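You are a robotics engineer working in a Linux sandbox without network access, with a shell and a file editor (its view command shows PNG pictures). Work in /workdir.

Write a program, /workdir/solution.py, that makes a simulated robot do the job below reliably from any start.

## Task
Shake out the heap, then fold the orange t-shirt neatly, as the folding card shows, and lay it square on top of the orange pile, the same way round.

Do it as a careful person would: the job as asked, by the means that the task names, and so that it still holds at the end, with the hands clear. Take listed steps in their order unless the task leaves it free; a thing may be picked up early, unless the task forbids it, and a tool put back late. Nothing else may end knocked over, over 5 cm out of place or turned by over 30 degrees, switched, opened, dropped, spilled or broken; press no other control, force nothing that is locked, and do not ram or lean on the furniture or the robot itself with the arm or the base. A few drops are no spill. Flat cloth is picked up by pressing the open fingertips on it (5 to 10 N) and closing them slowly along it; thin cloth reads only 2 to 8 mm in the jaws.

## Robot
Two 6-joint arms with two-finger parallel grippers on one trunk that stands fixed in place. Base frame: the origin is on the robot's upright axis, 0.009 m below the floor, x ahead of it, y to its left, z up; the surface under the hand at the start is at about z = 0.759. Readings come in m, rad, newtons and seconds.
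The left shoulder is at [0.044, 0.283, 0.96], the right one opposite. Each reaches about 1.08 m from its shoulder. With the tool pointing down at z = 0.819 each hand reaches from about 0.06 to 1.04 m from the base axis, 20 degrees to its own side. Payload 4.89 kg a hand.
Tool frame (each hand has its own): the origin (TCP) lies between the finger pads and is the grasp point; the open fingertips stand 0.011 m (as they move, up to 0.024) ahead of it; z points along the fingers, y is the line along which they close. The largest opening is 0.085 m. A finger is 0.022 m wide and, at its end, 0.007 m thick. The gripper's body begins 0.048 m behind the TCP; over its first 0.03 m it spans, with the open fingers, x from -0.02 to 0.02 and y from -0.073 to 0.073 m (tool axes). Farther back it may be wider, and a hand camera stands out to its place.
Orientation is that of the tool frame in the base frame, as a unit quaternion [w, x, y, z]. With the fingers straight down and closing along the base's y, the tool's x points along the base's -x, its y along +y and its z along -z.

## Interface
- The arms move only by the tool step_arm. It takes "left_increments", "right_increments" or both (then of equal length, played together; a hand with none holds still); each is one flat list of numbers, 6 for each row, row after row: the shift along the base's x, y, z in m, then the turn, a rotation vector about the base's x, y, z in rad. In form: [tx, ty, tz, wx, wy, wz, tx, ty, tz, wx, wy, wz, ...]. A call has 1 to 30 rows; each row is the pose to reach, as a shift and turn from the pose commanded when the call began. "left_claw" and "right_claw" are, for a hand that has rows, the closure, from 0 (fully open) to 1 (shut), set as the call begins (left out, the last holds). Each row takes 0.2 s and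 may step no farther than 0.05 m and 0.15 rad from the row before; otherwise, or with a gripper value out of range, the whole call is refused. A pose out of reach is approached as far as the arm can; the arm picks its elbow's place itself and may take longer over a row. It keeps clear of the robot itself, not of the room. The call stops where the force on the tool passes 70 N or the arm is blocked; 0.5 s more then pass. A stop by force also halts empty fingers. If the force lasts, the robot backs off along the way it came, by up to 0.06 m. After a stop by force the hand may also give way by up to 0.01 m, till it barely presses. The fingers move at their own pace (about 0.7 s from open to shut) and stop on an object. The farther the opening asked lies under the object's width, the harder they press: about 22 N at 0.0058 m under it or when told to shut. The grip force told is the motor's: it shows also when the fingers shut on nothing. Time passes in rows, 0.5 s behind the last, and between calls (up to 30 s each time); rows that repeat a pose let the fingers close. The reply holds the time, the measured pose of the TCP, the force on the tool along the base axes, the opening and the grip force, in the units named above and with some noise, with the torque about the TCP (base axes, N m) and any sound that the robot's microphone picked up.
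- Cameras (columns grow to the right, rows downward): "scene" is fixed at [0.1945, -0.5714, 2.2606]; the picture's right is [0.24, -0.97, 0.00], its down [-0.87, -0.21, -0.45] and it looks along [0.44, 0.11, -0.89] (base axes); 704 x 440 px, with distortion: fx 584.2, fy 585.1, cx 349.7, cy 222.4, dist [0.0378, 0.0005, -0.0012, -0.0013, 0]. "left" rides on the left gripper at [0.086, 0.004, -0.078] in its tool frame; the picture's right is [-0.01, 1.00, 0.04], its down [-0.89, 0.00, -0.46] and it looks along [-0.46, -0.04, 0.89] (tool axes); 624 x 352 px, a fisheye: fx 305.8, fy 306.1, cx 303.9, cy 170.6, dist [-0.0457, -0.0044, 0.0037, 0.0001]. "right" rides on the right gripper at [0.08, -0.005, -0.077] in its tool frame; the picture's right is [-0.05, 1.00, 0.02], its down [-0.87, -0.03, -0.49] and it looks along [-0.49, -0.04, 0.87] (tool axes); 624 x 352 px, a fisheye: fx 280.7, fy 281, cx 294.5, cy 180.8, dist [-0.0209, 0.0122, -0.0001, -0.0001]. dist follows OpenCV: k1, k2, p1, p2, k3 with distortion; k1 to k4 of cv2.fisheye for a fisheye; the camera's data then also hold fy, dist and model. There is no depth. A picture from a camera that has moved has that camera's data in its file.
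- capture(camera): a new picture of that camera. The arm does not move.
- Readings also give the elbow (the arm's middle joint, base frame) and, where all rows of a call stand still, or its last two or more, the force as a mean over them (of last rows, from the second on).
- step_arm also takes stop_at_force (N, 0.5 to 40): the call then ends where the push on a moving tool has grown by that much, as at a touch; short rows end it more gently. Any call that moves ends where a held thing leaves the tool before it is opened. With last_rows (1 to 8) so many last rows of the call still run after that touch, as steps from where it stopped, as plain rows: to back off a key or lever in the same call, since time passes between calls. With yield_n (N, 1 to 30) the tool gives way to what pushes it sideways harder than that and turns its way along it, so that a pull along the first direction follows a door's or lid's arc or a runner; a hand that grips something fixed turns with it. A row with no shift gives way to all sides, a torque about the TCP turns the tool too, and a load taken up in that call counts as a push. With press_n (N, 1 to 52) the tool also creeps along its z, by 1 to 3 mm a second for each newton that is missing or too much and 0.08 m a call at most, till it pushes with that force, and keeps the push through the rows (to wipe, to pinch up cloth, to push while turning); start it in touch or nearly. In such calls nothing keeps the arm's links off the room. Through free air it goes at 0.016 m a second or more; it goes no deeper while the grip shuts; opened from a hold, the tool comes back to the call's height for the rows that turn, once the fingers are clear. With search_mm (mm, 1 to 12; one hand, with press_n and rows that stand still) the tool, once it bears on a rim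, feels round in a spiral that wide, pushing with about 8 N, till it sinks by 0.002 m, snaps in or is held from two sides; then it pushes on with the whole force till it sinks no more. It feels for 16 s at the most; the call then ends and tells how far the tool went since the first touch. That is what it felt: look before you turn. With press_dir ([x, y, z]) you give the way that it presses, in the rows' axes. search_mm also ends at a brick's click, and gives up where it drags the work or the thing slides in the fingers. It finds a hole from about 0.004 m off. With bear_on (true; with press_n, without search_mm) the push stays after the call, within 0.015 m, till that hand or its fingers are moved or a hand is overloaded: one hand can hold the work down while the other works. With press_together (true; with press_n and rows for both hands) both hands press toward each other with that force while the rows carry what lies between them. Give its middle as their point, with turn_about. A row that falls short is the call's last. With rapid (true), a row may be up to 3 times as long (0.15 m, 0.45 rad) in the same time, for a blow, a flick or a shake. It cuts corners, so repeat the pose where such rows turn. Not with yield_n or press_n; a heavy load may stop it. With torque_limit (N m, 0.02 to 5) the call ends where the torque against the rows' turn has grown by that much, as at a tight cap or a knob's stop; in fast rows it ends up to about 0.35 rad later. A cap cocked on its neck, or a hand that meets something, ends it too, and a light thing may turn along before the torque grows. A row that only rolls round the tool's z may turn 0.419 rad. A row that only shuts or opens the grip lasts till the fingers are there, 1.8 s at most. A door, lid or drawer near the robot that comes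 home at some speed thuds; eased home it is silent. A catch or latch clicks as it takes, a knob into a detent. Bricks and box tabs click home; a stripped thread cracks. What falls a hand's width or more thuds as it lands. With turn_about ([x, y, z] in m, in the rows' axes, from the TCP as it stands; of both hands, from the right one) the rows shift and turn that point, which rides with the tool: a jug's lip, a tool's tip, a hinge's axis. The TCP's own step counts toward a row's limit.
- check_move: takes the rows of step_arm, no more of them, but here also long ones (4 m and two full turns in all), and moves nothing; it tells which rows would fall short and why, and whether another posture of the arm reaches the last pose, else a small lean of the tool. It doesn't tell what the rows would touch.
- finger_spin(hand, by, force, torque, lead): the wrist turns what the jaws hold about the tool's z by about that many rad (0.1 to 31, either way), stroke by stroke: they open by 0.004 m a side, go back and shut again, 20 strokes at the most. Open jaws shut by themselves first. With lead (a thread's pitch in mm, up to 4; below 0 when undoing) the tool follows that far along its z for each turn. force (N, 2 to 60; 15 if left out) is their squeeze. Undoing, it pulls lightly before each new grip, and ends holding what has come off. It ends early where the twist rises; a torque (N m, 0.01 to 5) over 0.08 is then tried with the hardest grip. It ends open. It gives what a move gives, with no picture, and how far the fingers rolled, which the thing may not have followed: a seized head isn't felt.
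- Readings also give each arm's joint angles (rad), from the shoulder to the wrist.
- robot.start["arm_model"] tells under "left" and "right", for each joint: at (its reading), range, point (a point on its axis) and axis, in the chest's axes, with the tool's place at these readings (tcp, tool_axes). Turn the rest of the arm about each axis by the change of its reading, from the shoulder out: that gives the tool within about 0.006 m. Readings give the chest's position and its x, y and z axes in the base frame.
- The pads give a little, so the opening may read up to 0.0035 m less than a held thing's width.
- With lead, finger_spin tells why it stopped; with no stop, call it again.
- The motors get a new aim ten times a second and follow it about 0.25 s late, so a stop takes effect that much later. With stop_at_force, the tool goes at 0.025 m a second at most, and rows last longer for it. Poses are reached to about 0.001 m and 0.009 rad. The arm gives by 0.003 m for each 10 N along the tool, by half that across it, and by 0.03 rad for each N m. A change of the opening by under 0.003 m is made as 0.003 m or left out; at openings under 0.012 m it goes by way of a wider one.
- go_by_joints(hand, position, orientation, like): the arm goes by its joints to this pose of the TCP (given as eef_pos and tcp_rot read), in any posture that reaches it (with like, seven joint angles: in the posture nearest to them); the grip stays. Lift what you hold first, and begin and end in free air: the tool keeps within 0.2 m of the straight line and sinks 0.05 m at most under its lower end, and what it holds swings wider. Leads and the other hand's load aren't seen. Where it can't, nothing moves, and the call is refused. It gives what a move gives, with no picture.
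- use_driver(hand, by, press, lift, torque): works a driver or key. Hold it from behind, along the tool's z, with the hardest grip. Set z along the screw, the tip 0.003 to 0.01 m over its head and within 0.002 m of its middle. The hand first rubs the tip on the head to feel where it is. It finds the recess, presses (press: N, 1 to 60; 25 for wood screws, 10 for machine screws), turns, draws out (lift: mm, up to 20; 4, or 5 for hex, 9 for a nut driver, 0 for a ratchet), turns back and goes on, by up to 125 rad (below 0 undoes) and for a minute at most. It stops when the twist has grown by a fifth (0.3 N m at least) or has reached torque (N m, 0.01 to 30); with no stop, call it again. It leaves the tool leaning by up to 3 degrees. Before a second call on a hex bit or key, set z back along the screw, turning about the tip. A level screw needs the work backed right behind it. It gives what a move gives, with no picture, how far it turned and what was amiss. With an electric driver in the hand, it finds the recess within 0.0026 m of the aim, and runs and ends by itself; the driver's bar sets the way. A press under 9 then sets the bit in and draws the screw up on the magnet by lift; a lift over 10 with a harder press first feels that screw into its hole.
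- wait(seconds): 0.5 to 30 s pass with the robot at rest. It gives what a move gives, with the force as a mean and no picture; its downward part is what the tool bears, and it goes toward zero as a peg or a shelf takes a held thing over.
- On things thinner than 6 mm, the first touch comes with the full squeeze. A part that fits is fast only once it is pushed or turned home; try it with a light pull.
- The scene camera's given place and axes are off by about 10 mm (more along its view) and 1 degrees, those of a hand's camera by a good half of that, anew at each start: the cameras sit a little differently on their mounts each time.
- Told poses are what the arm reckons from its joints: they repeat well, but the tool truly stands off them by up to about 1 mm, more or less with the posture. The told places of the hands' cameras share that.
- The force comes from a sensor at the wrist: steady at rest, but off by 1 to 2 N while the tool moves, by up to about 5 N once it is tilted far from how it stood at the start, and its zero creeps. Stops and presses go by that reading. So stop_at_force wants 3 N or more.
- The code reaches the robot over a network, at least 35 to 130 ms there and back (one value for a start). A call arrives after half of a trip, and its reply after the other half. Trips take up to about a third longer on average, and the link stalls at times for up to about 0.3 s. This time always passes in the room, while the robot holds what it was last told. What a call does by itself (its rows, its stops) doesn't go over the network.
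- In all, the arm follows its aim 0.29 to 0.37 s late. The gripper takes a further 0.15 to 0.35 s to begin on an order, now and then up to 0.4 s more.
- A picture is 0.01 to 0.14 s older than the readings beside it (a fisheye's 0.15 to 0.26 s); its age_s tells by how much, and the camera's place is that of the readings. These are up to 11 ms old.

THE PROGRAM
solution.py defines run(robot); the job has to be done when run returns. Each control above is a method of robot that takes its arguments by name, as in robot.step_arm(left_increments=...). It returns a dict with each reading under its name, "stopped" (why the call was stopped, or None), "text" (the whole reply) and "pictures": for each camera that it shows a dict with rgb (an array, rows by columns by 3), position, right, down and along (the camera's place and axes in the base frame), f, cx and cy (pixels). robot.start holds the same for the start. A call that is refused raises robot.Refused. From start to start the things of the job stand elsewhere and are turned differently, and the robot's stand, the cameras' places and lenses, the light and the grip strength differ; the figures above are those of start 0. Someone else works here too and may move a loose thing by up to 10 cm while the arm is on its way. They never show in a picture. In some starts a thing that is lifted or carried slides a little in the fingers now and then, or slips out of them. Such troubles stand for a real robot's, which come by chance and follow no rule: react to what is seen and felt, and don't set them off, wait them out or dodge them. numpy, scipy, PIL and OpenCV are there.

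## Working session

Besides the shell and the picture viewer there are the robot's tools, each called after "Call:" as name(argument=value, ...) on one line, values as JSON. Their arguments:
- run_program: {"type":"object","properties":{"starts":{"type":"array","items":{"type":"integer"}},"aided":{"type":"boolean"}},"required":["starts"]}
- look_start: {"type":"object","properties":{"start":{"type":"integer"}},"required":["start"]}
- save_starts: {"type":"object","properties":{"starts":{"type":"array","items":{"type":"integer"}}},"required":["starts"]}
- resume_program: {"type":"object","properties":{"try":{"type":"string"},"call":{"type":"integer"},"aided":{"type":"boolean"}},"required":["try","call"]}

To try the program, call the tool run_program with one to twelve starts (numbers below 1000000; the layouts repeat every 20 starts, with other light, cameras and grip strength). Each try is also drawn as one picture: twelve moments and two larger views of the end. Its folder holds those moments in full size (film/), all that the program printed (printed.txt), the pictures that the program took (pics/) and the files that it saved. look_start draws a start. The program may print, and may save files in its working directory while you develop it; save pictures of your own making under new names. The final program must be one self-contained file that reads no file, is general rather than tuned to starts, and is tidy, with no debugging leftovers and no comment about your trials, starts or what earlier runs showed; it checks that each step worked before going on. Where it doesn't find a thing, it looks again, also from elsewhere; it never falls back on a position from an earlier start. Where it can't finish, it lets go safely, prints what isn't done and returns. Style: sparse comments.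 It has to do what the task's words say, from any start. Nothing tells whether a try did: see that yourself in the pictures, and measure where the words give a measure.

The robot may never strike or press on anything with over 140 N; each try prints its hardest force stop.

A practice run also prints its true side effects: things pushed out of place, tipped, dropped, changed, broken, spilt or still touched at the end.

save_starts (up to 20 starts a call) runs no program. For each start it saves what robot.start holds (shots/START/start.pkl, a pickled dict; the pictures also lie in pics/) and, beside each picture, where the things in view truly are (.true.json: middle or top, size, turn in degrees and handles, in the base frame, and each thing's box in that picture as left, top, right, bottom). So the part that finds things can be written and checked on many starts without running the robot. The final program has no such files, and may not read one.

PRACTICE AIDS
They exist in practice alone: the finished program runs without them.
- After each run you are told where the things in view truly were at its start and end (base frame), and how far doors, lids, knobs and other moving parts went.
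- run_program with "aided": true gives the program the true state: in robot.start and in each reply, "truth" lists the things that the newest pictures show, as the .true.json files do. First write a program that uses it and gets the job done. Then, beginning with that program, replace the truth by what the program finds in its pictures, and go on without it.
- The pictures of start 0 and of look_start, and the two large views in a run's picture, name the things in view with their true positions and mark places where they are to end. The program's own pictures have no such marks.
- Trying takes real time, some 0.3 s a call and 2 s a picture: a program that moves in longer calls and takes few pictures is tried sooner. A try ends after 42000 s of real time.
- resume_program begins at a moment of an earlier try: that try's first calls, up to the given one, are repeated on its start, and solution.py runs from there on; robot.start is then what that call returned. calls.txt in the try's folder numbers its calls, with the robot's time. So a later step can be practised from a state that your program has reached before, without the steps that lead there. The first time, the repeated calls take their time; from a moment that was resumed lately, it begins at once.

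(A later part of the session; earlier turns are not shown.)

```bash
cd /workdir/dev && cat pile.py shape.py reach.py
```

```text
def print_image(plan, pic, z):
    """How pale each cell is next to the orange cloth round it: 0 on cloth, about 1 on the print."""
    rgb, w = plan.draw(pic, z)
    pale = rgb[..., 2] / (rgb[..., 0] + 5)
    low, high = np.percentile(pale, (35, 97))
    return np.clip((pale - low) / (high - low + 1e-6), 0, 1.2).astype(np.float32), w.min() > 1


def on_level(pic, uv, z):
    d = rays(pic, uv)
    return pic["position"] + d * ((z - pic["position"][2]) / d[:, 2:])


def calibrate(pics, middle):
    """Mount correction that makes all views agree on the pile's print, and the print's place."""
    plan = Plan(middle[:2] - 0.062, middle[:2] + 0.062, 0.001)
    window = np.clip((0.062 - np.linalg.norm(plan.xy - middle[:2], axis=-1)) / 0.01, 0, 1).astype(np.float32)
    views = [(pic, img) for pic in pics for img, whole in [print_image(plan, pic, middle[2])] if whole]
    if len(views) < 4:
        return None
    views.sort(key=lambda v: v[0]["position"][2])
    marks = plan.pixel(middle[:2] + 0.025 * np.array([[1, 0], [0, 1], [-1, 0], [0, -1]]))
    seen = []
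    for pic, img in views:
        match = cv2.matchTemplate(np.pad(img * window, 25), views[0][1] * window, cv2.TM_CCOEFF)
        warp = np.c_[np.eye(2), np.array(cv2.minMaxLoc(match)[3]) - 25].astype(np.float32)
        try:
            score, warp = cv2.findTransformECC(views[0][1], img, warp, cv2.MOTION_EUCLIDEAN, (3, 60, 1e-5), (window > 0.5).astype(np.uint8), 5)
        except cv2.error:
            continue
        if score > 0.7:
            xy = plan.place(marks @ warp[:, :2].T + warp[:, 2])
            seen.append((pic, project(pic, np.c_[xy, np.full(4, middle[2])])))
    if len(seen) < 4:
        return None

    def misfit(v):
        xy = np.array([on_level(corrected(pic, v[:6]), uv, v[6])[:, :2] for pic, uv in seen])
        return np.r_[(xy - xy.mean(0)).ravel() / 0.0006, v[:3] / 0.004, v[3:6] / 0.008, (v[6] - middle[2]) / 0.003]

    fit = optimize.least_squares(misfit, np.r_[np.zeros(6), middle[2]], loss="soft_l1", x_scale=0.01)
    return fit.x[:6], fit.x[6], 0.0006 * np.sqrt(np.mean(fit.fun[:-7] ** 2))


# Half the outline of a flat t-shirt: (up from the hem, out from the middle).
CUT = {"hem": (0, 0.16), "armpit": (0.26, 0.16), "cuff": (0.243, 0.192), "sleeve": (0.325, 0.24),
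       "shoulder": (0.39, 0.14), "collar": (0.42, 0.052)}
PRINT = 0.0008
RIM = 0.01
OUTLINE = np.array([(u, -v) for u, v in CUT.values()] + [(0.407, 0)] + list(CUT.values())[::-1])


def resample(polygon, step):
    closed = np.vstack([polygon, polygon[:1]])
    if np.sum(closed[:-1, 0] * closed[1:, 1] - closed[:-1, 1] * closed[1:, 0]) < 0:
        closed = closed[::-1]
    s = np.r_[0, np.cumsum(np.linalg.norm(np.diff(closed, axis=0), axis=1))]
    t = np.linspace(0, s[-1], max(8, int(s[-1] / step)), endpoint=False)
    return np.c_[np.interp(t, s, closed[:, 0]), np.interp(t, s, closed[:, 1])]


def normals(points, reach=1):
    d = np.roll(points, -reach, 0) - np.roll(points, reach, 0)
    return np.c_[d[:, 1], -d[:, 0]] / (np.linalg.norm(d, axis=1, keepdims=True) + 1e-12)


def left_of(v):
    return np.array([-v[1], v[0]])


def rigid(a, b, w):
    """The turn and shift that bring the points a nearest to b."""
    ma, mb = w @ a / w.sum(), w @ b / w.sum()
    c = ((a - ma) * w[:, None]).T @ (b - mb)
    R = turn2(np.arctan2(c[0, 1] - c[1, 0], c[0, 0] + c[1, 1]))
    return R, mb - R @ ma


class Cloth:
    """The shirt as it is seen from above."""

    def __init__(self, plan, mask, pale, cut_off):
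        self.plan, self.mask, self.pale, self.cut_off = plan, mask, pale, plan.xy[cut_off]
        self.print = pale.sum() * plan.res**2
        self.area, self.middle = mask.sum() * plan.res**2, plan.xy[mask].mean(0)
        self.edge = resample(ndimage.gaussian_filter1d(plan.outline(mask), 1.5, axis=0, mode="wrap"), 0.005)
        self.normal = normals(self.edge)
        self.depth = cv2.distanceTransform(mask.astype(np.uint8), cv2.DIST_L2, 5) * plan.res
        self.core = plan.xy[self.depth >= min(RIM, self.depth.max())]

    def mark(self):
        return self.plan.xy[self.pale].mean(0) if self.print else self.middle

    def corners(self):
        """Outward corners of the outline as (index, how far the outline turns there), sharpest first."""
        e = self.edge
        a, b = e - np.roll(e, 8, 0), np.roll(e, -8, 0) - e
        turn = np.arctan2(a[:, 0] * b[:, 1] - a[:, 1] * b[:, 0], (a * b).sum(1))
        peaks = np.flatnonzero((turn == ndimage.maximum_filter1d(turn, 13, mode="wrap")) & (turn > 0.5))
        return sorted(((i, turn[i]) for i in peaks), key=lambda c: -c[1])

    def run(self, i, j):
        n = len(self.edge)
        return self.edge[(i + np.arange((j - i) % n + 1)) % n]

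    def hem(self, width):
        """The corners of a straight edge as long as the hem with square, straight sides, if there is one."""
        found = [(4, None)]
        corners = [i for i, turn in self.corners() if turn > 0.8]
        for i in corners:
            for j in corners:
                a, b = self.edge[i], self.edge[j]
                length = np.linalg.norm(b - a)
                if not 0.87 * width < length < 1.08 * width:
                    continue
                along = unit(b - a)
                inward = left_of(along)
                misfit = ((length / width - 0.98) / 0.06) ** 2 + (np.abs((self.run(i, j) - a) @ inward).max() / 0.02) ** 2
                skews = []
                for side in (self.run(i - 30, i - 5)[::-1], self.run(j + 5, j + 30)):
                    d = unit(side[-1] - side[0])
                    skews.append(np.arctan2(d @ along, d @ inward))
                    misfit += 0.5 * (np.abs((side - side[0]) @ left_of(d)).max() / 0.012) ** 2
                misfit += (np.mean(skews) / 0.25) ** 2 + ((skews[0] - skews[1]) / 0.3) ** 2
                found.append((misfit, (a, b)))
        return min(found, key=lambda f: f[0])[1]

    def spot(self, target, closing, reach):
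        """The place nearest to the target at which both pads, reach to either side, rest on cloth."""
        xy = self.plan.xy[self.depth > 0.006]
        pads = [a * reach * closing + b * 0.011 * left_of(closing) for a in (-1, 1) for b in (-1, 0, 1)]
        off = sum(self.plan.sample(self.mask, xy + pad) < 0.5 for pad in pads)
        return xy[np.argmin(np.linalg.norm(xy - target, axis=1) + 0.006 * off)]

    def edge_spot(self, target, inward):
        """Where a gathering pinch ends that begins with its outer pad just off the edge."""
        return self.spot(target, inward, PINCH / 2 - 0.005) + inward * PINCH / 2

    def ends(self):
        e = self.edge
        return e[list(np.unravel_index(np.linalg.norm(e[:, None] - e, axis=-1).argmax(), (len(e), len(e))))]

    def tips(self):
        """The corners of the largest quadrangle in the outline."""
        hull = cv2.convexHull(self.edge.astype(np.float32))[:, 0].astype(float)
        d = hull[:, None] - hull
        area = d[:, :, None, 0] * d[:, None, :, 1] - d[:, :, None, 1] * d[:, None, :, 0]
        i, j = np.unravel_index((area.max(2) - area.min(2)).argmax(), area.shape[:2])
        return hull[[i, area[i, j].argmax(), j, area[i, j].argmin()]]


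class Fit:
    """The t-shirt's outline, laid on the seen one and bent to follow it."""

    def __init__(self, cloth):
        self.model = model = resample(OUTLINE, 0.008)
        self.seen = np.c_[cloth.edge, 0.02 * cloth.normal]
        self.tree = cKDTree(self.seen)
        tries = []
        for a in np.arange(0, 2 * np.pi, np.pi / 8):
            R = turn2(a)
            shift = cloth.middle - R @ model.mean(0)
            for reach in (0.05, 0.04, 0.03, 0.03, 0.02, 0.02, 0.015, 0.015, 0.015):
                goal, w, miss = self.match(model @ R.T + shift, reach)
                R, shift = rigid(model, goal, w)
            tries.append((miss, R, shift))
        self.miss, self.axes, self.shift = min(tries, key=lambda t: t[0])
        straight = self.line = model @ self.axes.T + self.shift
        K = self.kernel(model)
        for reach in (0.04, 0.04, 0.03, 0.03, 0.02, 0.02, 0.015, 0.015, 0.01, 0.01, 0.01, 0.01):
            goal, w, self.rest = self.match(self.line, reach)
            self.pull = np.linalg.solve(K + np.diag((0.5 * reach) ** 2 / (w + 1e-6)), goal - straight)
            self.line = straight + K @ self.pull

    def kernel(self, q):
        d2 = ((q[:, None] - self.model) ** 2).sum(-1)
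        return 0.015**2 * np.exp(-d2 / (2 * 0.2**2)) + 0.007**2 * np.exp(-d2 / (2 * 0.07**2))

    def match(self, line, reach):
        own = np.c_[line, 0.02 * normals(line)]
        d, j = self.tree.query(own)
        e, i = cKDTree(own).query(self.seen)
        w, back = 1 / (1 + (d / reach) ** 2) ** 2, 0.6 / (1 + (e / reach) ** 2) ** 2
        total = self.seen[j, :2] * w[:, None]
        np.add.at(total, i, self.seen[:, :2] * back[:, None])
        np.add.at(w, i, back)
        return total / w[:, None], w, (np.minimum(d, 0.04).mean() + np.minimum(e, 0.04).mean()) / 2

    def at(self, u, v):
        q = np.array([[u, v]], float)
        return (q @ self.axes.T + self.shift + self.kernel(q) @ self.pull)[0]

    def point(self, name, side):
        return self.at(CUT[name][0], side * CUT[name][1])

    def span(self, name):
        return np.linalg.norm(self.point(name, 1) - self.point(name, -1))

    def length(self):
        return np.linalg.norm(self.at(CUT["collar"][0], 0) - self.at(0, 0))

    def whole(self):
        return self.miss < 0.017 and self.rest < 0.007 and self.length() > 0.36

    def follow(self, cloth, part):
        """Move along with the given part of the outline."""
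        tree = cKDTree(np.c_[cloth.edge, 0.02 * cloth.normal])
        for reach in np.geomspace(0.12, 0.005, 40):
            d, j = tree.query(np.c_[self.line, 0.02 * normals(self.line)][part])
            R, shift = rigid(self.line[part], cloth.edge[j], 1 / (1 + (d / reach) ** 2) ** 2)
            self.line, self.pull = self.line @ R.T + shift, self.pull @ R.T
            self.axes, self.shift = R @ self.axes, R @ self.shift + shift
        return np.median(d)


class Rect:
    """The place of a folded garment: u runs from the middle of its foot toward the collar, v to the left."""

    def __init__(self, middle, angle, length, width):
        self.middle, self.angle, self.axes = middle, angle, turn2(angle)
        self.length, self.width, self.size = length, width, np.array([length, width])
        self.corners = middle + np.array([[-1, -1], [1, -1], [1, 1], [-1, 1]]) * self.size / 2 @ self.axes.T
        self.edge = resample(self.corners, 0.01)

    def at(self, u, v):
        return self.middle + self.axes @ [u - self.length / 2, v]

    def placed(self, middle, angle):
        return Rect(middle, angle, self.length, self.width)

    def on_arc(self, goal, t):
        """The place at the share t of an evenly curved way to the goal."""
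        turn = wrap(goal.angle - self.angle)
        chord = t * np.sinc(t * turn / (2 * np.pi)) / np.sinc(turn / (2 * np.pi))
        return self.placed(self.middle + chord * turn2((t - 1) * turn / 2) @ (goal.middle - self.middle), self.angle + t * turn)

    def near(self, other, distance):
        return np.linalg.norm(self.middle - other.middle) + 0.1 * abs(wrap(self.angle - other.angle)) < distance

    def beyond(self, points):
        return (np.abs((points - self.middle) @ self.axes) - self.size / 2).max(-1)


class Box(Rect):
    """The rectangle that fits a cloth, with its collar end roughly in the given direction."""

    def __init__(self, cloth, angle, face=None):
        n = normals(cloth.edge, 3)
        angle += np.angle(np.exp(4j * (heading(n.T) - angle)).mean()) / 4
        q, n = cloth.edge @ turn2(angle), n @ turn2(angle)
        lo, hi = (np.array([np.median(q[s * n[:, k] >= min(0.9, (s * n[:, k]).max()), k]) for k in (0, 1)]) for s in (-1, 1))
        super().__init__(turn2(angle) @ (lo + hi) / 2, angle, *(hi - lo))
        self.cloth, self.face, self.excess = cloth, face, self.beyond(cloth.core).max() + RIM
        self.fill = cloth.area / (self.length * self.width)


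def warmth_maps(plan, pics, z, table):
    """The warmth that each picture shows on the table's top; infinite where it shows nothing."""
    top = table.inside(plan.xy) > 0.003
    maps = np.full((len(pics), *plan.shape), np.inf)
    for w, pic in zip(maps, pics):
        rgb, inside = plan.draw(pic, z)
        bare = top & (inside > 3) & (warmth(rgb) < 0.2)
        if bare.sum() > 200:
            w[inside > 3] = warmth(cv2.GaussianBlur(balanced(rgb, bare), (0, 0), 0.0013 / plan.res))[inside > 3]
    return np.where(top, maps, 0)


def find_cloth(plan, pics, z, table, where=True):
    """The largest patch that is orange cloth in every picture that shows it."""
    maps = np.where(where, warmth_maps(plan, pics, z, table), 0)
    seen = np.isfinite(maps.min(0))
    level = max(0.27, 0.7 * np.percentile(np.where(seen, maps.min(0), 0), 99))
    w = np.min([np.maximum(m, level * ndimage.binary_fill_holes(np.isfinite(m) & (m >= level))) for m in maps], 0)
    w[~seen] = 0
    strong = morph(w >= level, cv2.MORPH_OPEN, 0.004 / plan.res)
    if strong.sum() * plan.res**2 < 0.006:
        return None
    labels = ndimage.label(morph(w > 0.15, cv2.MORPH_OPEN, 0.004 / plan.res) & morph(strong, cv2.MORPH_DILATE, 0.03 / plan.res))[0]
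    rough = labels == np.argmax(np.bincount(labels[strong]))
    tone = np.median(w[rough])
    orange = morph(rough, cv2.MORPH_DILATE, 0.004 / plan.res) & (w > 0.42 * tone)
    closed = ndimage.binary_fill_holes(morph(orange, cv2.MORPH_CLOSE, 0.012 / plan.res))
    mask = ndimage.binary_fill_holes(orange | morph(closed, cv2.MORPH_ERODE, 0.004 / plan.res))
    if mask.sum() * plan.res**2 < 0.008:
        return None
    pale = morph(mask, cv2.MORPH_ERODE, 0.012 / plan.res) & (maps.min(0) < 0.55 * tone)
    return Cloth(plan, mask, pale, mask & morph(~seen, cv2.MORPH_DILATE, 2))


LEAN = 0.6
BITE = 0.018


class Reach:
    """Shares paths between the hands so that the arms get along them with the least strain."""

    def __init__(self, hands, table):
        self.hands, self.table = hands, table

    def grip(self, xy, height, inward, lean=0.0):
        """A state with the jaws closing along inward, and the fingers leaning that way."""
        return state(xy, self.table.z + height, heading(inward) - np.pi / 2, lean * np.asarray(inward))

    def strain(self, h, s):
        arm = self.hands.arm[h]
        real = arm.within_reach(s)
        q = arm.posture(real)
        forced, height = np.linalg.norm(real - s), s[2] - self.table.z
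        if height < 0.002:
            cost = 6 * abs((real - s)[4:] @ left_of(toward(s[3]))) + 2 * forced
        elif height < 0.07:
            cost = 0.6 * forced**2
        else:
            cost = max(0, np.linalg.norm(real[4:]) - 0.7)
        lowest = min(min(a[2], b[2]) - r for a, b, r in q["links"][:-2])
        limits = self.table.z + 0.01 - lowest, 0.01 - q["spare"], -0.01 - q["room"], 0.3 * (abs(q["roll"]) - 2.9)
        return cost + 30 * sum(max(0, v) for v in limits)

    def alone(self, h, way, camera=(-1.0, 0.0)):
        """The path with its yaw turned by the half turns that suit this hand: (strain, path)."""
        options = []
        for k in range(-3, 4):
            turned = np.array(way) + [0, 0, 0, k * np.pi, 0, 0]
            if abs(turned[:, 3].mean() - heading(turned[:, :2].mean(0) - self.hands.arm[h].base[:2])) < np.pi:
                facing = np.array([np.cos(turned[0, 3]), np.sin(turned[0, 3])]) @ camera
                options.append((sum(self.strain(h, s) for s in turned) + 0.1 * (facing + np.linalg.norm(camera)), turned))
        return min(options, key=lambda o: o[0])

    def together(self, left, right):
        """Legs for both hands, leaning apart as far as the arms need: (strain, legs)."""
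        H = self.hands
        across = unit(left[0][:2] - right[0][:2])
        near = 30 if np.linalg.norm(left[0][:2] - right[0][:2]) < 0.2 else 1
        own = {h: self.alone(h, way, near * SIDE[h] * across) for h, way in zip(HANDS, (left, right))}
        total, legs = own["left"][0] + own["right"][0], []
        for a, b in zip(own["left"][1], own["right"][1]):
            tilt, best = np.r_[0, 0, 0, 0, unit(a[:2] - b[:2])], None
            for apart in (0, 0.08, 0.16, 0.24, 0.32):
                leg = {"left": a - apart * tilt, "right": b + apart * tilt}
                lack = max(0, 0.025 - H.gap(leg))
                if best is None or 0.5 * apart + 30 * lack < best[0]:
                    best = 0.5 * apart + 30 * lack, leg
                if lack == 0:
                    break
            total += best[0]
            legs.append(best[1])
        return total, legs

    def share(self, one, other):
        return min(self.together(one, other), self.together(other, one), key=lambda o: o[0])

    def wrench(self, legs):
        """Strain on an edge held in both hands: how far the fingers tilt along it, and how near the arms come."""
        H = self.hands
        tilts = [H.arm[h].within_reach(s)[4:] @ toward(s[3]) for leg in legs for h, s in leg.items()]
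        return 4 * max(0, np.abs(tilts).max() - 0.2) + 60 * max(0, 0.02 - H.least_gap(legs[1:], legs[0], 4))

    def pick_up(self, packet, floor, side, clear):
        """The path that takes one end of a packet's fold and raises it until the packet hangs."""
        up, hang = packet.axes[:, 0], packet.length - BITE
        first = packet.at(BITE - 0.003, side * (packet.width / 2 - 0.028))
        return [self.grip(first, floor, up, 0.2), self.grip(first + 0.6 * hang * up, floor + 0.75 * hang, up),
                self.grip(first + 0.85 * hang * up, clear + hang + 0.07, up)]

    def lay_down(self, packet, floor, side, clear):
        """The path that lays a hanging packet, collar first, and draws the hand out."""
        hang = packet.length - BITE
        return [self.grip(packet.at(BITE + u, side * (packet.width / 2 - 0.028)), height, packet.axes[:, 0], lean) for u, height, lean in
                ((hang + 0.035, clear + hang + 0.07, 0), (hang + 0.02, floor + hang, 0), (0.055, floor + 0.06, LEAN / 2), (0, floor + 0.012, LEAN))]

    def turn_over(self, packet, floor, goal, top):
        """Legs that lift a packet by its fold and lay it at the goal, the other face up: (strain, legs)."""
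        turn, ways = wrap(goal.angle + np.pi - packet.angle), []
        for side in (1, -1):
            up = self.pick_up(packet, floor, side, max(floor, top))
            ways.append(up + [np.r_[s[:3], up[0][3] + turn, s[4:]] for s in self.lay_down(goal, top, -side, max(floor, top))])
        strain, legs = self.share(*ways)
        return strain + self.wrench(legs), legs

    def flip(self, point, inward, line, floor, lean):
        """The path that takes an edge over the line (a point and a direction) to its mirror image."""
        across = left_of(line[1])
        distance = (line[0] - point) @ across
        turn = wrap(heading(2 * (inward @ across) * across - inward) - heading(inward))
        way = []
        for t in np.linspace(0, 1, 5):
            height = 0.75 * abs(distance) * (1 - abs(2 * t - 1) ** 1.5) + floor * t
            s = self.grip(point + 2 * t * distance * across, height, inward)
            way.append(s + np.r_[0, 0, 0, t * turn, -lean * t**2 * turn2(t * turn) @ inward])
        return way


class Bed:
    """A place to lay the shirt: u from its hem, v across; with way -1 the hands change sides."""

    def __init__(self, reach, origin, angle, way):
        self.reach, self.origin, self.axes, self.way = reach, origin, turn2(angle), way
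        T, hem = reach.table, np.array([self.at(0, v) for v in (-0.16, 0.16)])
        to_wall = (T.depth - T.own(hem)[:, 0].max()) / (self.axes[:, 0] @ T.axes[:, 0])
        self.room = to_wall if way > 0 else (0.13 - hem[:, 0].min()) / self.axes[0, 0]

    def at(self, u, v):
        return self.origin + self.axes @ [u, v]

    def held(self, u, height, half, lean=0.0):
        return [self.reach.grip(self.at(u, SIDE[h] * self.way * half), height, self.axes[:, 0], lean) for h in HANDS]

    def strain(self, limit):
        """Strain of laying the shirt here and of folding it, counted until it passes the limit."""
        R, (up, across) = self.reach, self.axes.T
        lay = [self.held(0.47, 0.42, 0.14), self.held(0.2, 0.17, 0.14), self.held(0.02, 0.015, 0.14, LEAN)]
        if self.way > 0:
            lay += [self.held(0.02, 0.08, 0.22), self.held(0.28, 0, 0.14)]
        total = R.together(*zip(*lay))[0]
        folds = [[((0.02, s * 0.135), -s * across, (self.at(0, s * 0.085), up)),
                  ((0.32, s * 0.21), -s * across, (self.at(0, s * 0.085), up))] for s in (1, -1)]
        folds.append([((0.025, s * 0.05), up, (self.at(0.2, 0), across)) for s in (1, -1)])
        for grips in folds:
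            if total < limit:
                total += R.share(*(R.flip(self.at(*p), inward, line, 0.015, LEAN)[::2] for p, inward, line in grips))[0]
        return total


def choose_bed(reach, way, pile):
    T, beds, least = reach.table, [], np.inf
    for turn in np.radians([0, -10, 10, -20, 20, -30, 30]):
        for depth in (0.38, 0.34, 0.42, 0.3, 0.46, 0.26):
            for side in (-0.32, -0.28, -0.36, -0.24):
                a = T.angle + turn + (np.pi if way < 0 else 0)
                bed = Bed(reach, T.base((depth, side)) - turn2(a) @ [0.21, 0], a, way)
                outline = resample(OUTLINE, 0.03) @ bed.axes.T + bed.origin
                margin = min(T.inside(outline).min(), pile.beyond(outline).min() - 0.05, T.depth - 0.1 - T.own(outline)[:, 0].max())
                bed.cost = 0.2 * abs(turn) + 800 * max(0, 0.05 - margin) ** 2 + 60 * max(0, 0.66 - bed.room) ** 2
                if bed.cost < least:
                    bed.cost += bed.strain(least - bed.cost)
                    least = min(least, bed.cost)
                    beds.append(bed)
    return min(beds, key=lambda b: b.cost)


def push_point(skew, turn, distance):
    """How far left of its side's middle a pile is pushed to go at this skew and turn on the way."""
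    return -0.075**2 * turn / distance - 0.095 * np.tan(skew)


def choose_station(reach, pile, top):
    """Where both hands can lay a packet on the pile: as near to its place as they allow."""
    T, places = reach.table, [(0, pile)]
    for side, skew, turn, d in product((np.pi / 2, np.pi, -np.pi / 2), (0, -0.2, 0.2, -0.4, 0.4), np.arange(-4, 3) * 0.3, np.arange(0.06, 0.5, 0.06)):
        way, aside = toward(pile.angle + turn / 2 + side + skew), push_point(skew, turn, d)
        if way @ T.axes[:, 1] > 0.5 and abs(aside) < 0.045:
            places.append((0.5 + 1.5 * d + 0.4 * abs(turn) + 150 * aside**2, pile.placed(pile.middle + d * way, pile.angle + turn)))
    best = np.inf, pile
    for cost, place in sorted(places, key=lambda p: p[0]):
        if cost >= best[0]:
            break
        swept = np.vstack([place.corners, place.on_arc(pile, 0.5).corners])
        if place is pile or min(T.inside(swept).min(), T.depth - 0.18 - T.own(swept)[:, 0].max()) > 0.02:
            strain, legs = reach.together(*(reach.lay_down(place, top, side, top) for side in (1, -1)))
            upright = sum(max(0, 0.45 - reach.hands.arm[h].within_reach(s)[4:] @ pile.axes[:, 0]) for h, s in legs[-1].items())
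            best = min(best, (cost + strain + reach.wrench(legs) + 3 * upright, place), key=lambda b: b[0])
    return best[1]


def choose_berth(reach, packet, pile, station, top):
    """Where and how the packet should lie, out of the pile's way, to be turned over onto it."""
    T, places = reach.table, []
    lane = np.vstack([pile.edge + t * (station.middle - pile.middle) for t in np.linspace(0, 1, 9)])
    for depth in np.arange(0.17, T.depth - 0.25, 0.06):
        for side in np.arange(-0.16, -0.6, -0.06):
            middle = T.base((depth, side))
            cost = np.linalg.norm(middle - packet.middle) + 100 * max(0, 0.19 - np.linalg.norm(lane - middle, axis=1).min())
            for angle in np.radians(np.arange(60, 241, 20)):
                turns = 0.4 * abs(wrap(angle - packet.angle)) + 0.2 * abs(wrap(station.angle + np.pi - angle))
                places.append((cost + turns, middle, angle))
    strain, legs = reach.together(*(reach.lay_down(station, top, side, top) for side in (1, -1)))
    least, best = strain + reach.wrench(legs), (np.inf, packet)
    for cost, middle, angle in sorted(places, key=lambda p: p[0]):
        if cost < best[0]:
            place = packet.placed(middle, angle)
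            if cost + reach.together(*(reach.pick_up(place, 0, side, top)[::2] for side in (-1, 1)))[0] < best[0]:
                best = min(best, (cost + reach.turn_over(place, 0, station, top)[0] - least, place), key=lambda b: b[0])
    return best[1]
```

```bash
cd /workdir/dev && cat mk.sh mklib.sh f.sh t12.py t15.py t11.py; ls /workdir; ls /workdir/runs 2>/dev/null | tail -30
```

```text
#!/bin/bash
cd /workdir/dev; cat "$@" > ../solution.py; python3 -m py_compile ../solution.py; date
cd /workdir/dev; cat cam.py mot.py see.py pile.py shape.py reach.py > lib.py
cd /workdir/dev; for a in "$@"; do python3 fake.py $a | tail -3; [ -f /tmp/fake/notes.txt ] && grep '^TROUBLE\|^Trouble\|Error\|^FLING\|^SWEEP\|^OVER\|^PUSH\|NO ROUTE' /tmp/fake/notes.txt | cut -c1-150 | head -12; done
"""t12.py runs: packet before lift, pile before, union after, in their own frames"""
import sys,re
from util import *
from lib import *
class Rp(Plan):
    def __init__(s,c,a,r,res):
        super().__init__((-r,-r),(r,r),res); s.c,s.A=c,turn2(a); s.xy=s.xy@s.A.T+c
    def pixel(s,xy): return super().pixel((np.asarray(xy)-s.c)@s.A)
cols=[]
for run in sys.argv[1:]:
    S,T=survey(run); L=open(f'/workdir/runs/{run}/notes.txt').read().split('\n')
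    es=[i for i,l in enumerate(L) if l.startswith('OVER')]
    if not es: continue
    e=es[-1]; B=[]
    for i,l in enumerate(L):
        if l.startswith('BOX'):
            m=re.match(r'BOX \[(.*?)\] (\S+)',l); n=[re.search(r'view (v\d+_box)',x) for x in L[i-2:i]]; n=[x[1] for x in n if x][-1]
            V=pickle.load(open(f'/workdir/runs/{run}/{n}.pkl','rb')); B.append((i,np.array(m[1].split(),float),float(m[2]),V))
    h=max(i for i in range(e) if L[i].startswith('== hang'))
    pile=[b for b in B if b[0]<h][-1]; pk=[b for b in B if b[0]<h and b[3]['z']<T.z+0.025][-1]; un=[b for b in B if b[0]<e][-1]
    col=[]
    P=Rp(pk[1],pk[2],0.15,0.001); col.append(paint(P,mosaic(P,pk[3]['pics'][1:2],pk[3]['z'],T)[0],pk[3]['lines'],text=run)[:,::-1])
    P=Rp(pile[1],pile[2],0.15,0.001)
    col.append(paint(P,mosaic(P,pile[3]['pics'][1:2],pile[3]['z'],T)[0],pile[3]['lines'],text=run))
    col.append(paint(P,mosaic(P,un[3]['pics'][1:2],un[3]['z'],T)[0],pile[3]['lines']+un[3]['lines'],text=L[e][:24]))
    cols.append(np.vstack(col if len(sys.argv)<8 else col[::2]))
grid(cols,6)
"""t15.py runs : final colour, height and side view"""
import sys
from st3d import *
cols=[]; N=300
for run in sys.argv[1:]:
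    d=f'/workdir/runs/{run}'
    for f in sorted(glob.glob(d+'/v*placed*.pkl')):
        ims=list(render(f,N))
        ims+=[cv2.resize(cv2.imread(f)[:300,150:480,::-1],(N,N),interpolation=cv2.INTER_AREA) for f in sorted(glob.glob(d+'/v*side*.jpg'))]
        cols.append(np.hstack(ims))
grid(cols,2)
import re,glob,numpy as np,sys
for f in sorted(g for p in sys.argv[1:] for g in glob.glob(f'/workdir/runs/{p}*/notes.txt')):
    L=open(f).read().split('\n'); e=[i for i,l in enumerate(L) if l.startswith('OVER')]
    for e in e:
        out=[]; s=max(i for i in range(e) if L[i].startswith('== press '))
        for i in range(s,e):
            m=re.match(r'== (press|shut|hang|laid) .* L \[(.*?)\] .* R \[(.*?)\]',L[i])
            if m and 'own' in L[i+1]:
                a,b=(np.array(m[k].split(),float) for k in (2,3)); v=(a-b)*[1,1,0]; v/=np.linalg.norm(v); u=np.cross(v,[0,0,1])
                o=np.array(eval(re.search(r'neck (\[.*?\])',L[i+1])[1]))
                out.append((m[1],((o-(a+b)/2)@np.c_[u,v,[0,0,1]]*1000).round().astype(int).tolist()))
        print(f.split('/')[-2],out)
__pycache__
dev
pics
runs
shots
solution.py
start0
021_start76
021_start78
021_start79
021_start82
022_start74
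023_start74
024_start80
024_start81
024_start83
024_start84
024_start85
024_start88
024_start92
024_start93
024_start94
024_start97
024_start98
024_start99
025_start100
025_start102
025_start104
025_start106
025_start107
025_start109
025_start110
025_start111
025_start113
025_start114
025_start115
025_start116
```

```bash
cd /workdir/dev && python3 t12.py 025_start100 025_start102 025_start104 025_start106 025_start107 025_start110 025_start111 025_start113 025_start114 025_start115 025_start116; python3 t11.py 025; grep -H VERDICT /workdir/runs/025*/notes.txt /workdir/runs/024*/notes.txt | cut -d/ -f4- 
```

```text
025_start100 [('press', [-182, -3, -2]), ('shut', [-172, -11, -6]), ('hang', [29, -1, -185]), ('laid', [183, -4, -4])]
025_start102 [('press', [-185, 18, -2]), ('shut', [-175, 18, -5]), ('hang', [24, 21, -190]), ('laid', [188, 16, -11])]
025_start104 [('press', [-185, -12, -3]), ('shut', [-176, -5, -6]), ('hang', [24, -14, -192]), ('laid', [178, -19, -13])]
025_start106 [('press', [-186, -16, -3]), ('shut', [-182, -14, -6]), ('hang', [-6, -18, -198]), ('laid', [183, -10, -11])]
025_start107 [('press', [-183, -3, -4]), ('shut', [-171, -2, -6]), ('hang', [8, 11, -193]), ('laid', [187, 13, -8])]
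025_start110 [('press', [-185, 8, -3]), ('shut', [-177, 6, -7]), ('hang', [28, 4, -190]), ('laid', [187, 2, -8])]
025_start111 [('press', [-183, 3, -6]), ('shut', [-173, 5, -9]), ('hang', [18, 12, -193]), ('laid', [189, 15, -14])]
025_start113 [('press', [-198, -35, 13]), ('shut', [-188, -33, 9]), ('hang', [46, -32, -202]), ('laid', [202, -23, -19])]
025_start114 [('press', [-185, -3, -3]), ('shut', [-178, -4, -7]), ('hang', [25, -9, -190]), ('laid', [182, -5, -4])]
025_start115 [('press', [-192, 8, -1]), ('shut', [-183, 11, -5]), ('hang', [20, 9, -199]), ('laid', [191, 10, -12])]
025_start116 [('press', [-183, 16, -2]), ('shut', [-174, 18, -6]), ('hang', [20, 9, -190]), ('laid', [184, 18, -11])]
025_start100/notes.txt:VERDICT [-108, -78] [-104, 83] [89, -91] [96, 86] neck [102, -3] top 24 seen [-1, 0]
025_start102/notes.txt:VERDICT [-105, -84] [-110, 82] [83, -102] [85, 100] neck [107, 17] top 26 seen [-3, 3]
025_start104/notes.txt:VERDICT [-109, -83] [-108, 82] [104, -69] [84, 93] neck [96, -15] top 27 seen [-4, 2]
025_start106/notes.txt:VERDICT [-110, -74] [-113, 70] [111, -58] [83, 94] neck [100, -5] top 27 seen [-5, 1]
025_start107/notes.txt:VERDICT [-108, -74] [-114, 86] [84, -72] [77, 101] neck [101, 16] top 27 seen [-4, 1]
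025_start110/notes.txt:VERDICT [-110, -82] [-111, 74] [91, -94] [89, 76] neck [101, 1] top 31 seen [-3, 0]
025_start111/notes.txt:VERDICT [-100, -78] [-104, 80] [102, -73] [95, 95] neck [104, 17] top 24 seen [-4, 1]
025_start113/notes.txt:VERDICT [-111, -72] [-111, 78] [113, -75] [84, 80] neck [118, -18] top 34 seen [-3, 2]
025_start114/notes.txt:VERDICT [-115, -84] [-110, 82] [82, -102] [84, 88] neck [99, -5] top 26 seen [-2, -1]
025_start115/notes.txt:VERDICT [-113, -82] [-106, 81] [101, -88] [105, 87] neck [108, 9] top 27 seen [-4, 1]
025_start116/notes.txt:VERDICT [-109, -77] [-116, 81] [91, -82] [88, 95] neck [99, 18] top 27 seen [-2, 2]
024_start80/notes.txt:VERDICT [-115, -75] [-111, 85] [98, -79] [97, 91] neck [102, -1] top 27 seen [-3, 0]
024_start81/notes.txt:VERDICT [-116, -83] [-107, 75] [99, -87] [89, 85] neck [103, -10] top 24 seen [-4, -1]
024_start83/notes.txt:VERDICT [-110, -83] [-105, 83] [98, -82] [100, 76] neck [104, -13] top 24 seen [-3, 1]
024_start84/notes.txt:VERDICT [-108, -83] [-108, 80] [97, -85] [99, 78] neck [107, 0] top 26 seen [-4, 1]
024_start85/notes.txt:VERDICT [-106, -82] [-108, 88] [104, -73] [98, 94] neck [111, 4] top 25 seen [-4, 1]
024_start88/notes.txt:VERDICT [-111, -74] [-112, 78] [99, -69] [102, 88] neck [113, 7] top 24 seen [-5, 1]
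024_start92/notes.txt:VERDICT [-112, -76] [-106, 79] [98, -82] [101, 76] neck [107, -4] top 28 seen [-4, 2]
024_start93/notes.txt:VERDICT [-106, -81] [-109, 88] [119, -55] [94, 87] neck [109, -1] top 24 seen [-2, 2]
024_start94/notes.txt:VERDICT [-106, -81] [-107, 88] [104, -85] [105, 78] neck [111, -1] top 22 seen [0, 1]
024_start97/notes.txt:VERDICT [-114, -81] [-114, 79] [104, -66] [96, 79] neck [112, 2] top 22 seen [-5, 0]
024_start98/notes.txt:VERDICT [-108, -77] [-108, 86] [132, -48] [97, 99] neck [120, 3] top 24 seen [1, 2]
024_start99/notes.txt:VERDICT [-109, -84] [-103, 84] [97, -85] [94, 89] neck [107, -8] top 28 seen [-3, 2]
```

View /workdir/pics/a.png

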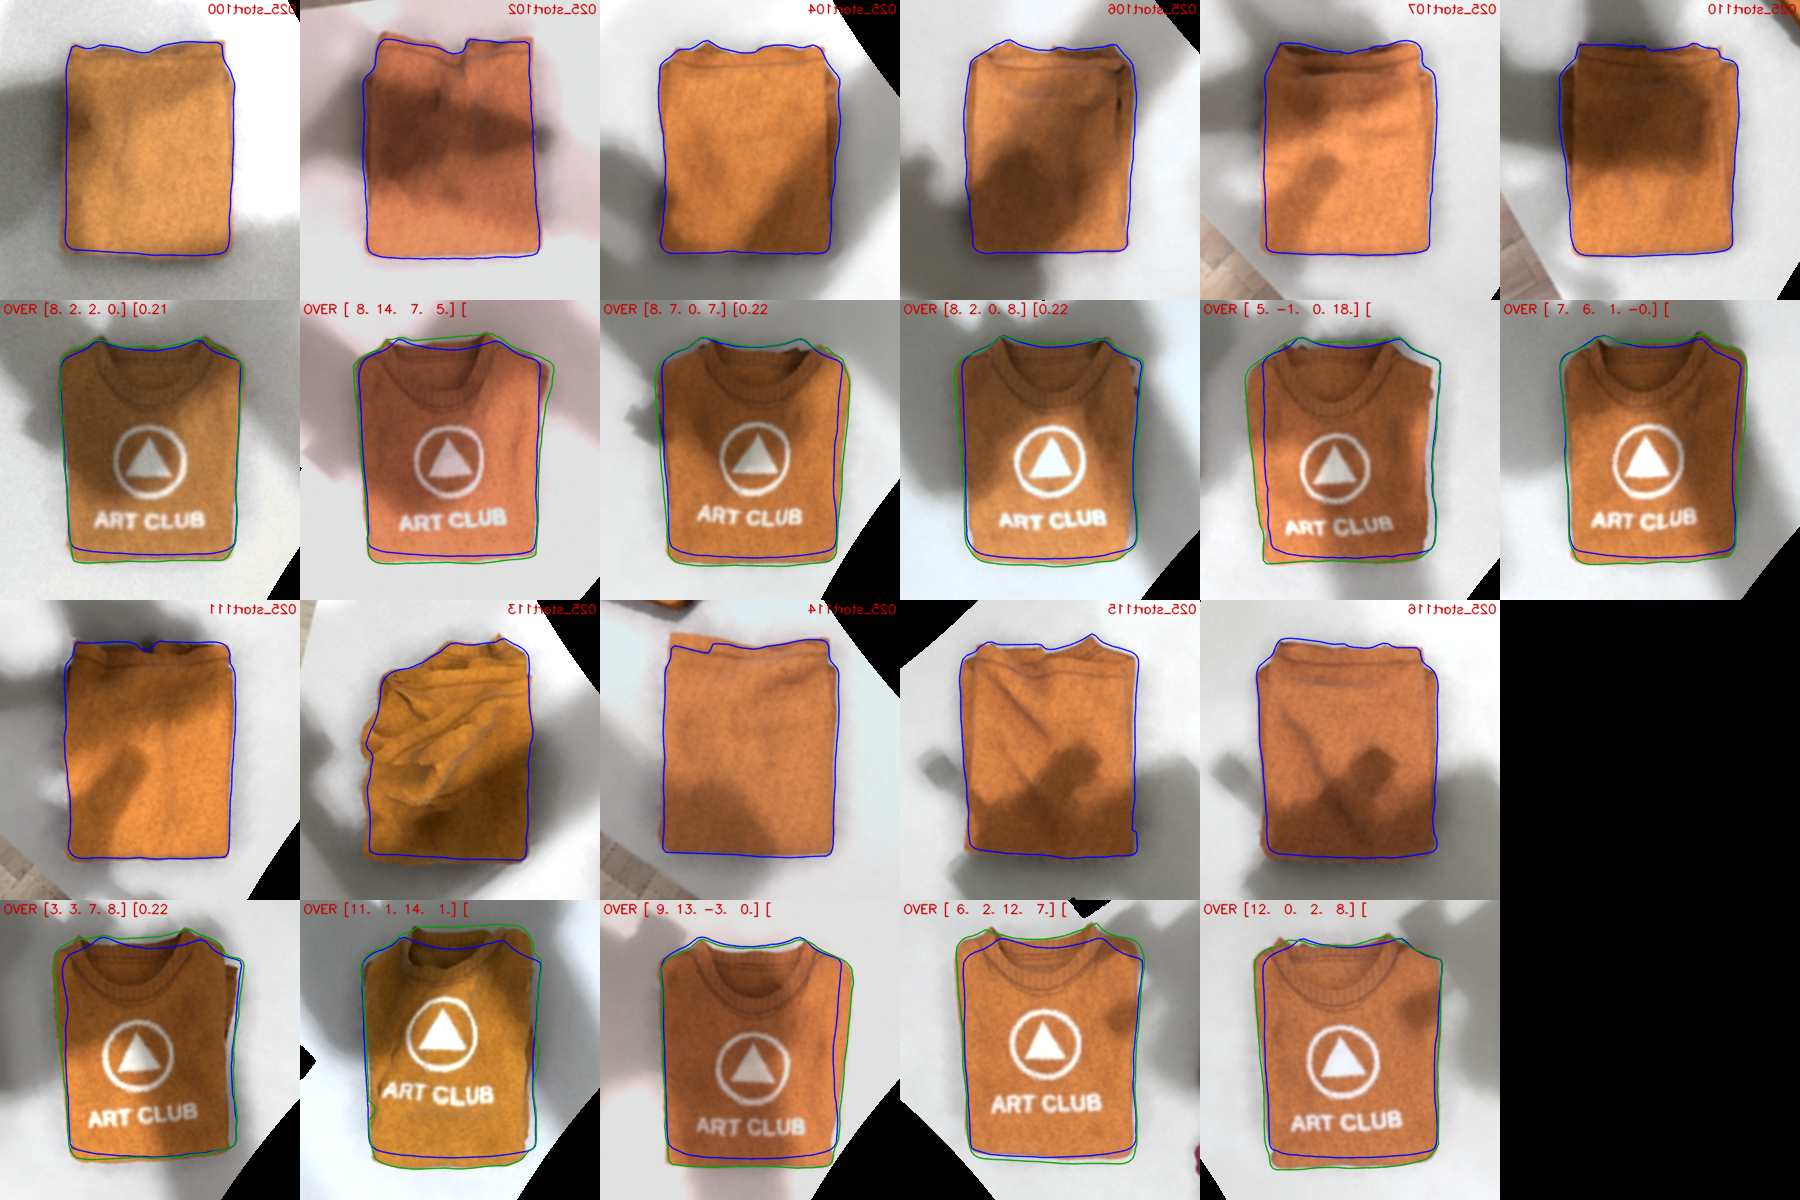

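```bash
cd /workdir/runs && for r in 024_* 025_* 021_*; do python3 - "$r" <<'E'
import sys,re
r=sys.argv[1]; L=open(f'{r}/notes.txt').read().split('\n')
e=[i for i,l in enumerate(L) if l.startswith('OVER')]
if e:
    e=e[-1]
    f=max(i for i in range(e) if L[i].startswith('FIT'))
    area=[re.search(r'area (\S+)',x) for x in L[f-3:f]]; area=[a[1] for a in area if a][-1]
    sp=[re.search(r'== spread (\S+)',x) for x in L[:f]]; sp=[a[1] for a in sp if a][-1]
    num=lambda l:[round(float(x),3) for x in re.findall(r'-?\d+\.\d*',l)]
    print(r[:3]+r[9:],'area',area,'hem',sp,num(L[f]),'S',*[num(l) for l in L[f:e] if l.startswith('STRIP')][-1:],'P',*[num(l) for l in L[f:e] if l.startswith('PACKET')][-2:])
E
done
```

```text
02480 area 0.1419 hem 0.308 [0.01, 0.44, 0.431] S [0.43, 0.171, 0.006, 1.009] P [0.208, 0.171, 0.006, 0.998] [0.211, 0.171, 0.006, 0.997]
02481 area 0.1479 hem 0.309 [0.005, 0.439, 0.493] S [0.429, 0.161, 0.007, 1.012] P [0.206, 0.16, 0.006, 1.007] [0.208, 0.165, 0.008, 1.007]
02483 area 0.1491 hem 0.302 [0.006, 0.438, 0.495] S [0.427, 0.17, 0.008, 1.007] P [0.204, 0.167, 0.006, 1.008] [0.208, 0.174, 0.005, 1.006]
02484 area 0.1469 hem 0.313 [0.005, 0.435, 0.495] S [0.426, 0.167, 0.006, 1.013] P [0.207, 0.17, 0.008, 1.012] [0.207, 0.171, 0.007, 1.005]
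02485 area 0.1468 hem 0.310 [0.006, 0.442, 0.483] S [0.433, 0.174, 0.01, 1.003] P [0.216, 0.168, 0.006, 1.004] [0.217, 0.169, 0.008, 0.999]
02488 area 0.145 hem 0.310 [0.007, 0.434, 0.489] S [0.425, 0.166, 0.006, 1.003] P [0.215, 0.164, 0.005, 1.001] [0.217, 0.165, 0.006, 0.997]
02492 area 0.1482 hem 0.304 [0.008, 0.441, 0.475] S [0.434, 0.164, 0.009, 1.007] P [0.211, 0.167, 0.006, 1.014] [0.212, 0.167, 0.007, 1.007]
02493 area 0.1476 hem 0.303 [0.006, 0.438, 0.492] S [0.429, 0.17, 0.007, 1.011] P [0.206, 0.167, 0.007, 1.004] [0.208, 0.17, 0.006, 0.998]
02494 area 0.1453 hem 0.306 [0.005, 0.435, 0.485] S [0.426, 0.174, 0.008, 1.002] P [0.206, 0.177, 0.009, 1.024] [0.207, 0.178, 0.008, 1.017]
02497 area 0.1456 hem 0.304 [0.007, 0.443, 0.49] S [0.435, 0.17, 0.007, 0.998] P [0.21, 0.169, 0.006, 0.996] [0.21, 0.168, 0.006, 0.998]
02498 area 0.1451 hem 0.308 [0.006, 0.437, 0.488] S [0.428, 0.17, 0.009, 0.983] P [0.216, 0.17, 0.006, 0.983] [0.214, 0.171, 0.006, 0.98]
02499 area 0.141 hem 0.310 [0.008, 0.438, 0.436] S [0.428, 0.172, 0.007, 1.004] P [0.207, 0.172, 0.008, 1.007] [0.209, 0.173, 0.006, 1.007]
025100 area 0.1483 hem 0.308 [0.006, 0.439, 0.496] S [0.428, 0.164, 0.007, 1.015] P [0.206, 0.165, 0.006, 1.008] [0.208, 0.166, 0.005, 1.0]
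025102 area 0.1417 hem 0.311 [0.008, 0.445, 0.461] S [0.433, 0.17, 0.006, 1.002] P [0.215, 0.167, 0.006, 0.995] [0.216, 0.169, 0.007, 0.997]
025104 area 0.1415 hem 0.309 [0.01, 0.44, 0.416] S [0.425, 0.169, 0.01, 1.013] P [0.207, 0.174, 0.006, 1.003] [0.206, 0.172, 0.006, 1.009]
025106 area 0.1411 hem 0.293 [0.009, 0.439, 0.448] S [0.428, 0.162, 0.009, 0.988] P [0.204, 0.165, 0.005, 0.999] [0.205, 0.167, 0.008, 0.995]
025107 area 0.1456 hem 0.308 [0.006, 0.441, 0.475] S [0.432, 0.165, 0.008, 1.006] P [0.206, 0.169, 0.007, 0.999] [0.208, 0.168, 0.006, 0.997]
025110 area 0.1404 hem 0.313 [0.01, 0.437, 0.419] S [0.427, 0.164, 0.013, 1.017] P [0.209, 0.172, 0.006, 0.988] [0.209, 0.17, 0.006, 0.997]
025111 area 0.154 hem 0.308 [0.007, 0.439, 0.501] S [0.428, 0.163, 0.009, 1.02] P [0.212, 0.163, 0.004, 1.002] [0.216, 0.166, 0.004, 0.998]
025113 area 0.1303 hem 0.300 [0.011, 0.424, 0.416] S [0.415, 0.158, 0.008, 0.981] P [0.213, 0.157, 0.005, 0.961] [0.214, 0.158, 0.005, 0.953]
025114 area 0.1507 hem 0.303 [0.006, 0.441, 0.492] S [0.432, 0.172, 0.007, 1.007] P [0.211, 0.169, 0.005, 1.008] [0.209, 0.171, 0.007, 1.012]
025115 area 0.1414 hem 0.306 [0.009, 0.436, 0.439] S [0.424, 0.165, 0.012, 1.022] P [0.21, 0.17, 0.008, 1.007] [0.211, 0.172, 0.01, 1.001]
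025116 area 0.1489 hem 0.307 [0.009, 0.443, 0.472] S [0.435, 0.172, 0.011, 1.015] P [0.212, 0.173, 0.006, 0.995] [0.213, 0.175, 0.006, 0.985]
02166 area 0.1456 hem 0.310 [0.005, 0.435, 0.497] S [0.429, 0.168, 0.007, 1.004] P [0.208, 0.17, 0.007, 1.01] [0.207, 0.169, 0.007, 1.016]
02167 area 0.1465 hem 0.316 [0.006, 0.441, 0.481] S [0.433, 0.17, 0.007, 1.009] P [0.207, 0.173, 0.007, 1.007] [0.206, 0.173, 0.007, 1.002]
02169 area 0.1466 hem 0.305 [0.006, 0.438, 0.483] S [0.433, 0.167, 0.006, 1.005] P [0.214, 0.169, 0.004, 1.01] [0.215, 0.171, 0.004, 1.004]
02170 area 0.1447 hem 0.318 [0.006, 0.438, 0.485] S [0.435, 0.176, 0.007, 0.996] P [0.208, 0.181, 0.007, 0.998] [0.211, 0.18, 0.006, 0.999]
02171 area 0.1485 hem 0.315 [0.006, 0.442, 0.494] S [0.433, 0.163, 0.009, 1.009] P [0.208, 0.166, 0.007, 1.007] [0.209, 0.17, 0.009, 1.005]
02172 area 0.1461 hem 0.310 [0.007, 0.438, 0.496] S [0.434, 0.169, 0.011, 1.014] P [0.211, 0.177, 0.008, 1.01] [0.209, 0.175, 0.007, 1.008]
02174 area 0.1491 hem 0.316 [0.006, 0.439, 0.499] S [0.437, 0.175, 0.007, 1.006] P [0.208, 0.176, 0.006, 1.002] [0.212, 0.174, 0.014, 0.995]
02175 area 0.1457 hem 0.307 [0.006, 0.437, 0.485] S [0.431, 0.167, 0.009, 1.009] P [0.211, 0.169, 0.006, 1.002] [0.211, 0.171, 0.006, 1.005]
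02176 area 0.1455 hem 0.299 [0.006, 0.435, 0.495] S [0.429, 0.173, 0.008, 1.007] P [0.207, 0.174, 0.006, 1.007] [0.211, 0.177, 0.005, 1.002]
02178 area 0.1507 hem 0.311 [0.006, 0.443, 0.496] S [0.435, 0.173, 0.006, 1.009] P [0.211, 0.171, 0.006, 0.995] [0.211, 0.171, 0.006, 0.984]
02182 area 0.1478 hem 0.314 [0.006, 0.439, 0.496] S [0.433, 0.175, 0.007, 0.997] P [0.207, 0.183, 0.004, 1.005] [0.21, 0.178, 0.006, 1.005]
```

```bash
cd /workdir/runs && for r in 024_* 025_* 021_*; do python3 - "$r" <<'E'
import sys,re
r=sys.argv[1]; L=open(f'{r}/notes.txt').read().split('\n')
num=lambda l:[round(float(x),3) for x in re.findall(r'-?\d+\.\d*',l)]
out=[]; last=0
for f,l in enumerate(L):
    if l.startswith('TROUBLE'): out.append('|T|')
    if l.startswith('FIT'):
        area=[re.search(r'view (v\d+)_view area (\S+) print (\S+)',x) for x in L[f-3:f]]; a=[a for a in area if a][-1]
        hem=any(x.startswith('SWEEP') for x in L[last:f]); last=f
        n=num(l)
        if hem: out.append(f"{a[1]}:{a[2]}/{n[1]}/{n[2]}"+('P' if int(a[3])>800 else ''))
        else: out.append('.')
print(r[:3]+r[9:],*out)
E
done
```

```text
02480 . . v08:0.1424/0.44/0.444 v10:0.1406/0.438/0.413 . v14:0.1419/0.44/0.431
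02481 . . v07:0.1479/0.439/0.493
02483 . . v08:0.1491/0.438/0.495
02484 . . v07:0.1469/0.435/0.495
02485 . . v07:0.1468/0.442/0.483
02488 . . v08:0.145/0.434/0.489
02492 . . v08:0.1482/0.441/0.475
02493 . . v08:0.1476/0.438/0.492
02494 . . v08:0.1453/0.435/0.485
02497 . . v08:0.1456/0.443/0.49
02498 . . v08:0.1451/0.437/0.488
02499 . . v07:0.1419/0.44/0.451 v09:0.141/0.438/0.436
025100 . |T| . . v10:0.1483/0.439/0.496
025102 . . |T| . . v12:0.1417/0.445/0.461
025104 . . v07:0.1429/0.437/0.46 |T| . . . v16:0.1391/0.438/0.416 v18:0.1409/0.439/0.415 . v22:0.1415/0.44/0.416
025106 . . v07:0.1477/0.442/0.488 |T| . . v16:0.1381/0.437/0.443 v18:0.1411/0.439/0.448
025107 . . v08:0.1452/0.437/0.488 |T| . . v21:0.0817/0.338/0.357 . v25:0.1219/0.432/0.409 . v29:0.1456/0.441/0.475
025109 . . v08:0.1473/0.438/0.501 |T| . . . v41:0.1349/0.427/0.378 v43:0.1363/0.431/0.381 . v47:0.134/0.43/0.376 v49:0.1358/0.434/0.379 . . . v57:0.1377/0.436/0.398 v59:0.1369/0.434/0.39 . |T| v63:0.1508/0.438/0.501 v65:0.1416/0.437/0.402 v67:0.1409/0.434/0.4 .
025110 . . v08:0.1472/0.437/0.494 |T| |T| . . . v42:0.1373/0.432/0.427 v44:0.1366/0.436/0.391 . v48:0.1385/0.438/0.405 v50:0.1404/0.437/0.419
025111 . . v07:0.1496/0.44/0.497 |T| . . . v40:0.1452/0.437/0.455 v42:0.1443/0.44/0.423 . v46:0.154/0.439/0.501
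025113 . . . . . v14:0.1252/0.433/0.47 |T| . . . . . . v32:0.0952/0.381/0.364 v34:0.0947/0.376/0.359 . . . . v44:0.1303/0.424/0.416
025114 . . . v10:0.1155/0.339/0.458 v12:0.1178/0.344/0.465 . v16:0.1507/0.441/0.492
025115 . . . . . . v16:0.1389/0.432/0.431 v18:0.1356/0.431/0.384 . v22:0.1414/0.436/0.439
025116 . . . v10:0.1507/0.444/0.497 |T| . . . v25:0.142/0.448/0.452 v27:0.1399/0.442/0.422 . v31:0.1489/0.443/0.472
02166 . . v07:0.1456/0.435/0.497
02167 . . v08:0.1465/0.441/0.481
02169 . . v08:0.1466/0.438/0.483
02170 . . v08:0.1447/0.438/0.485
02171 . . v07:0.1485/0.442/0.494
02172 . . v08:0.1461/0.438/0.496
02174 . . v08:0.1491/0.439/0.499
02175 . . . v10:0.1457/0.437/0.485
02176 . . . v10:0.1455/0.435/0.495
02178 . . v08:0.1507/0.443/0.496 |T| . .
02179 . |T| . |T| v07:0.1493/0.441/0.499 |T| v09:0.1508/0.438/0.503 |T| v11:0.1515/0.439/0.507 |T|
02182 . . v08:0.1478/0.439/0.496
```

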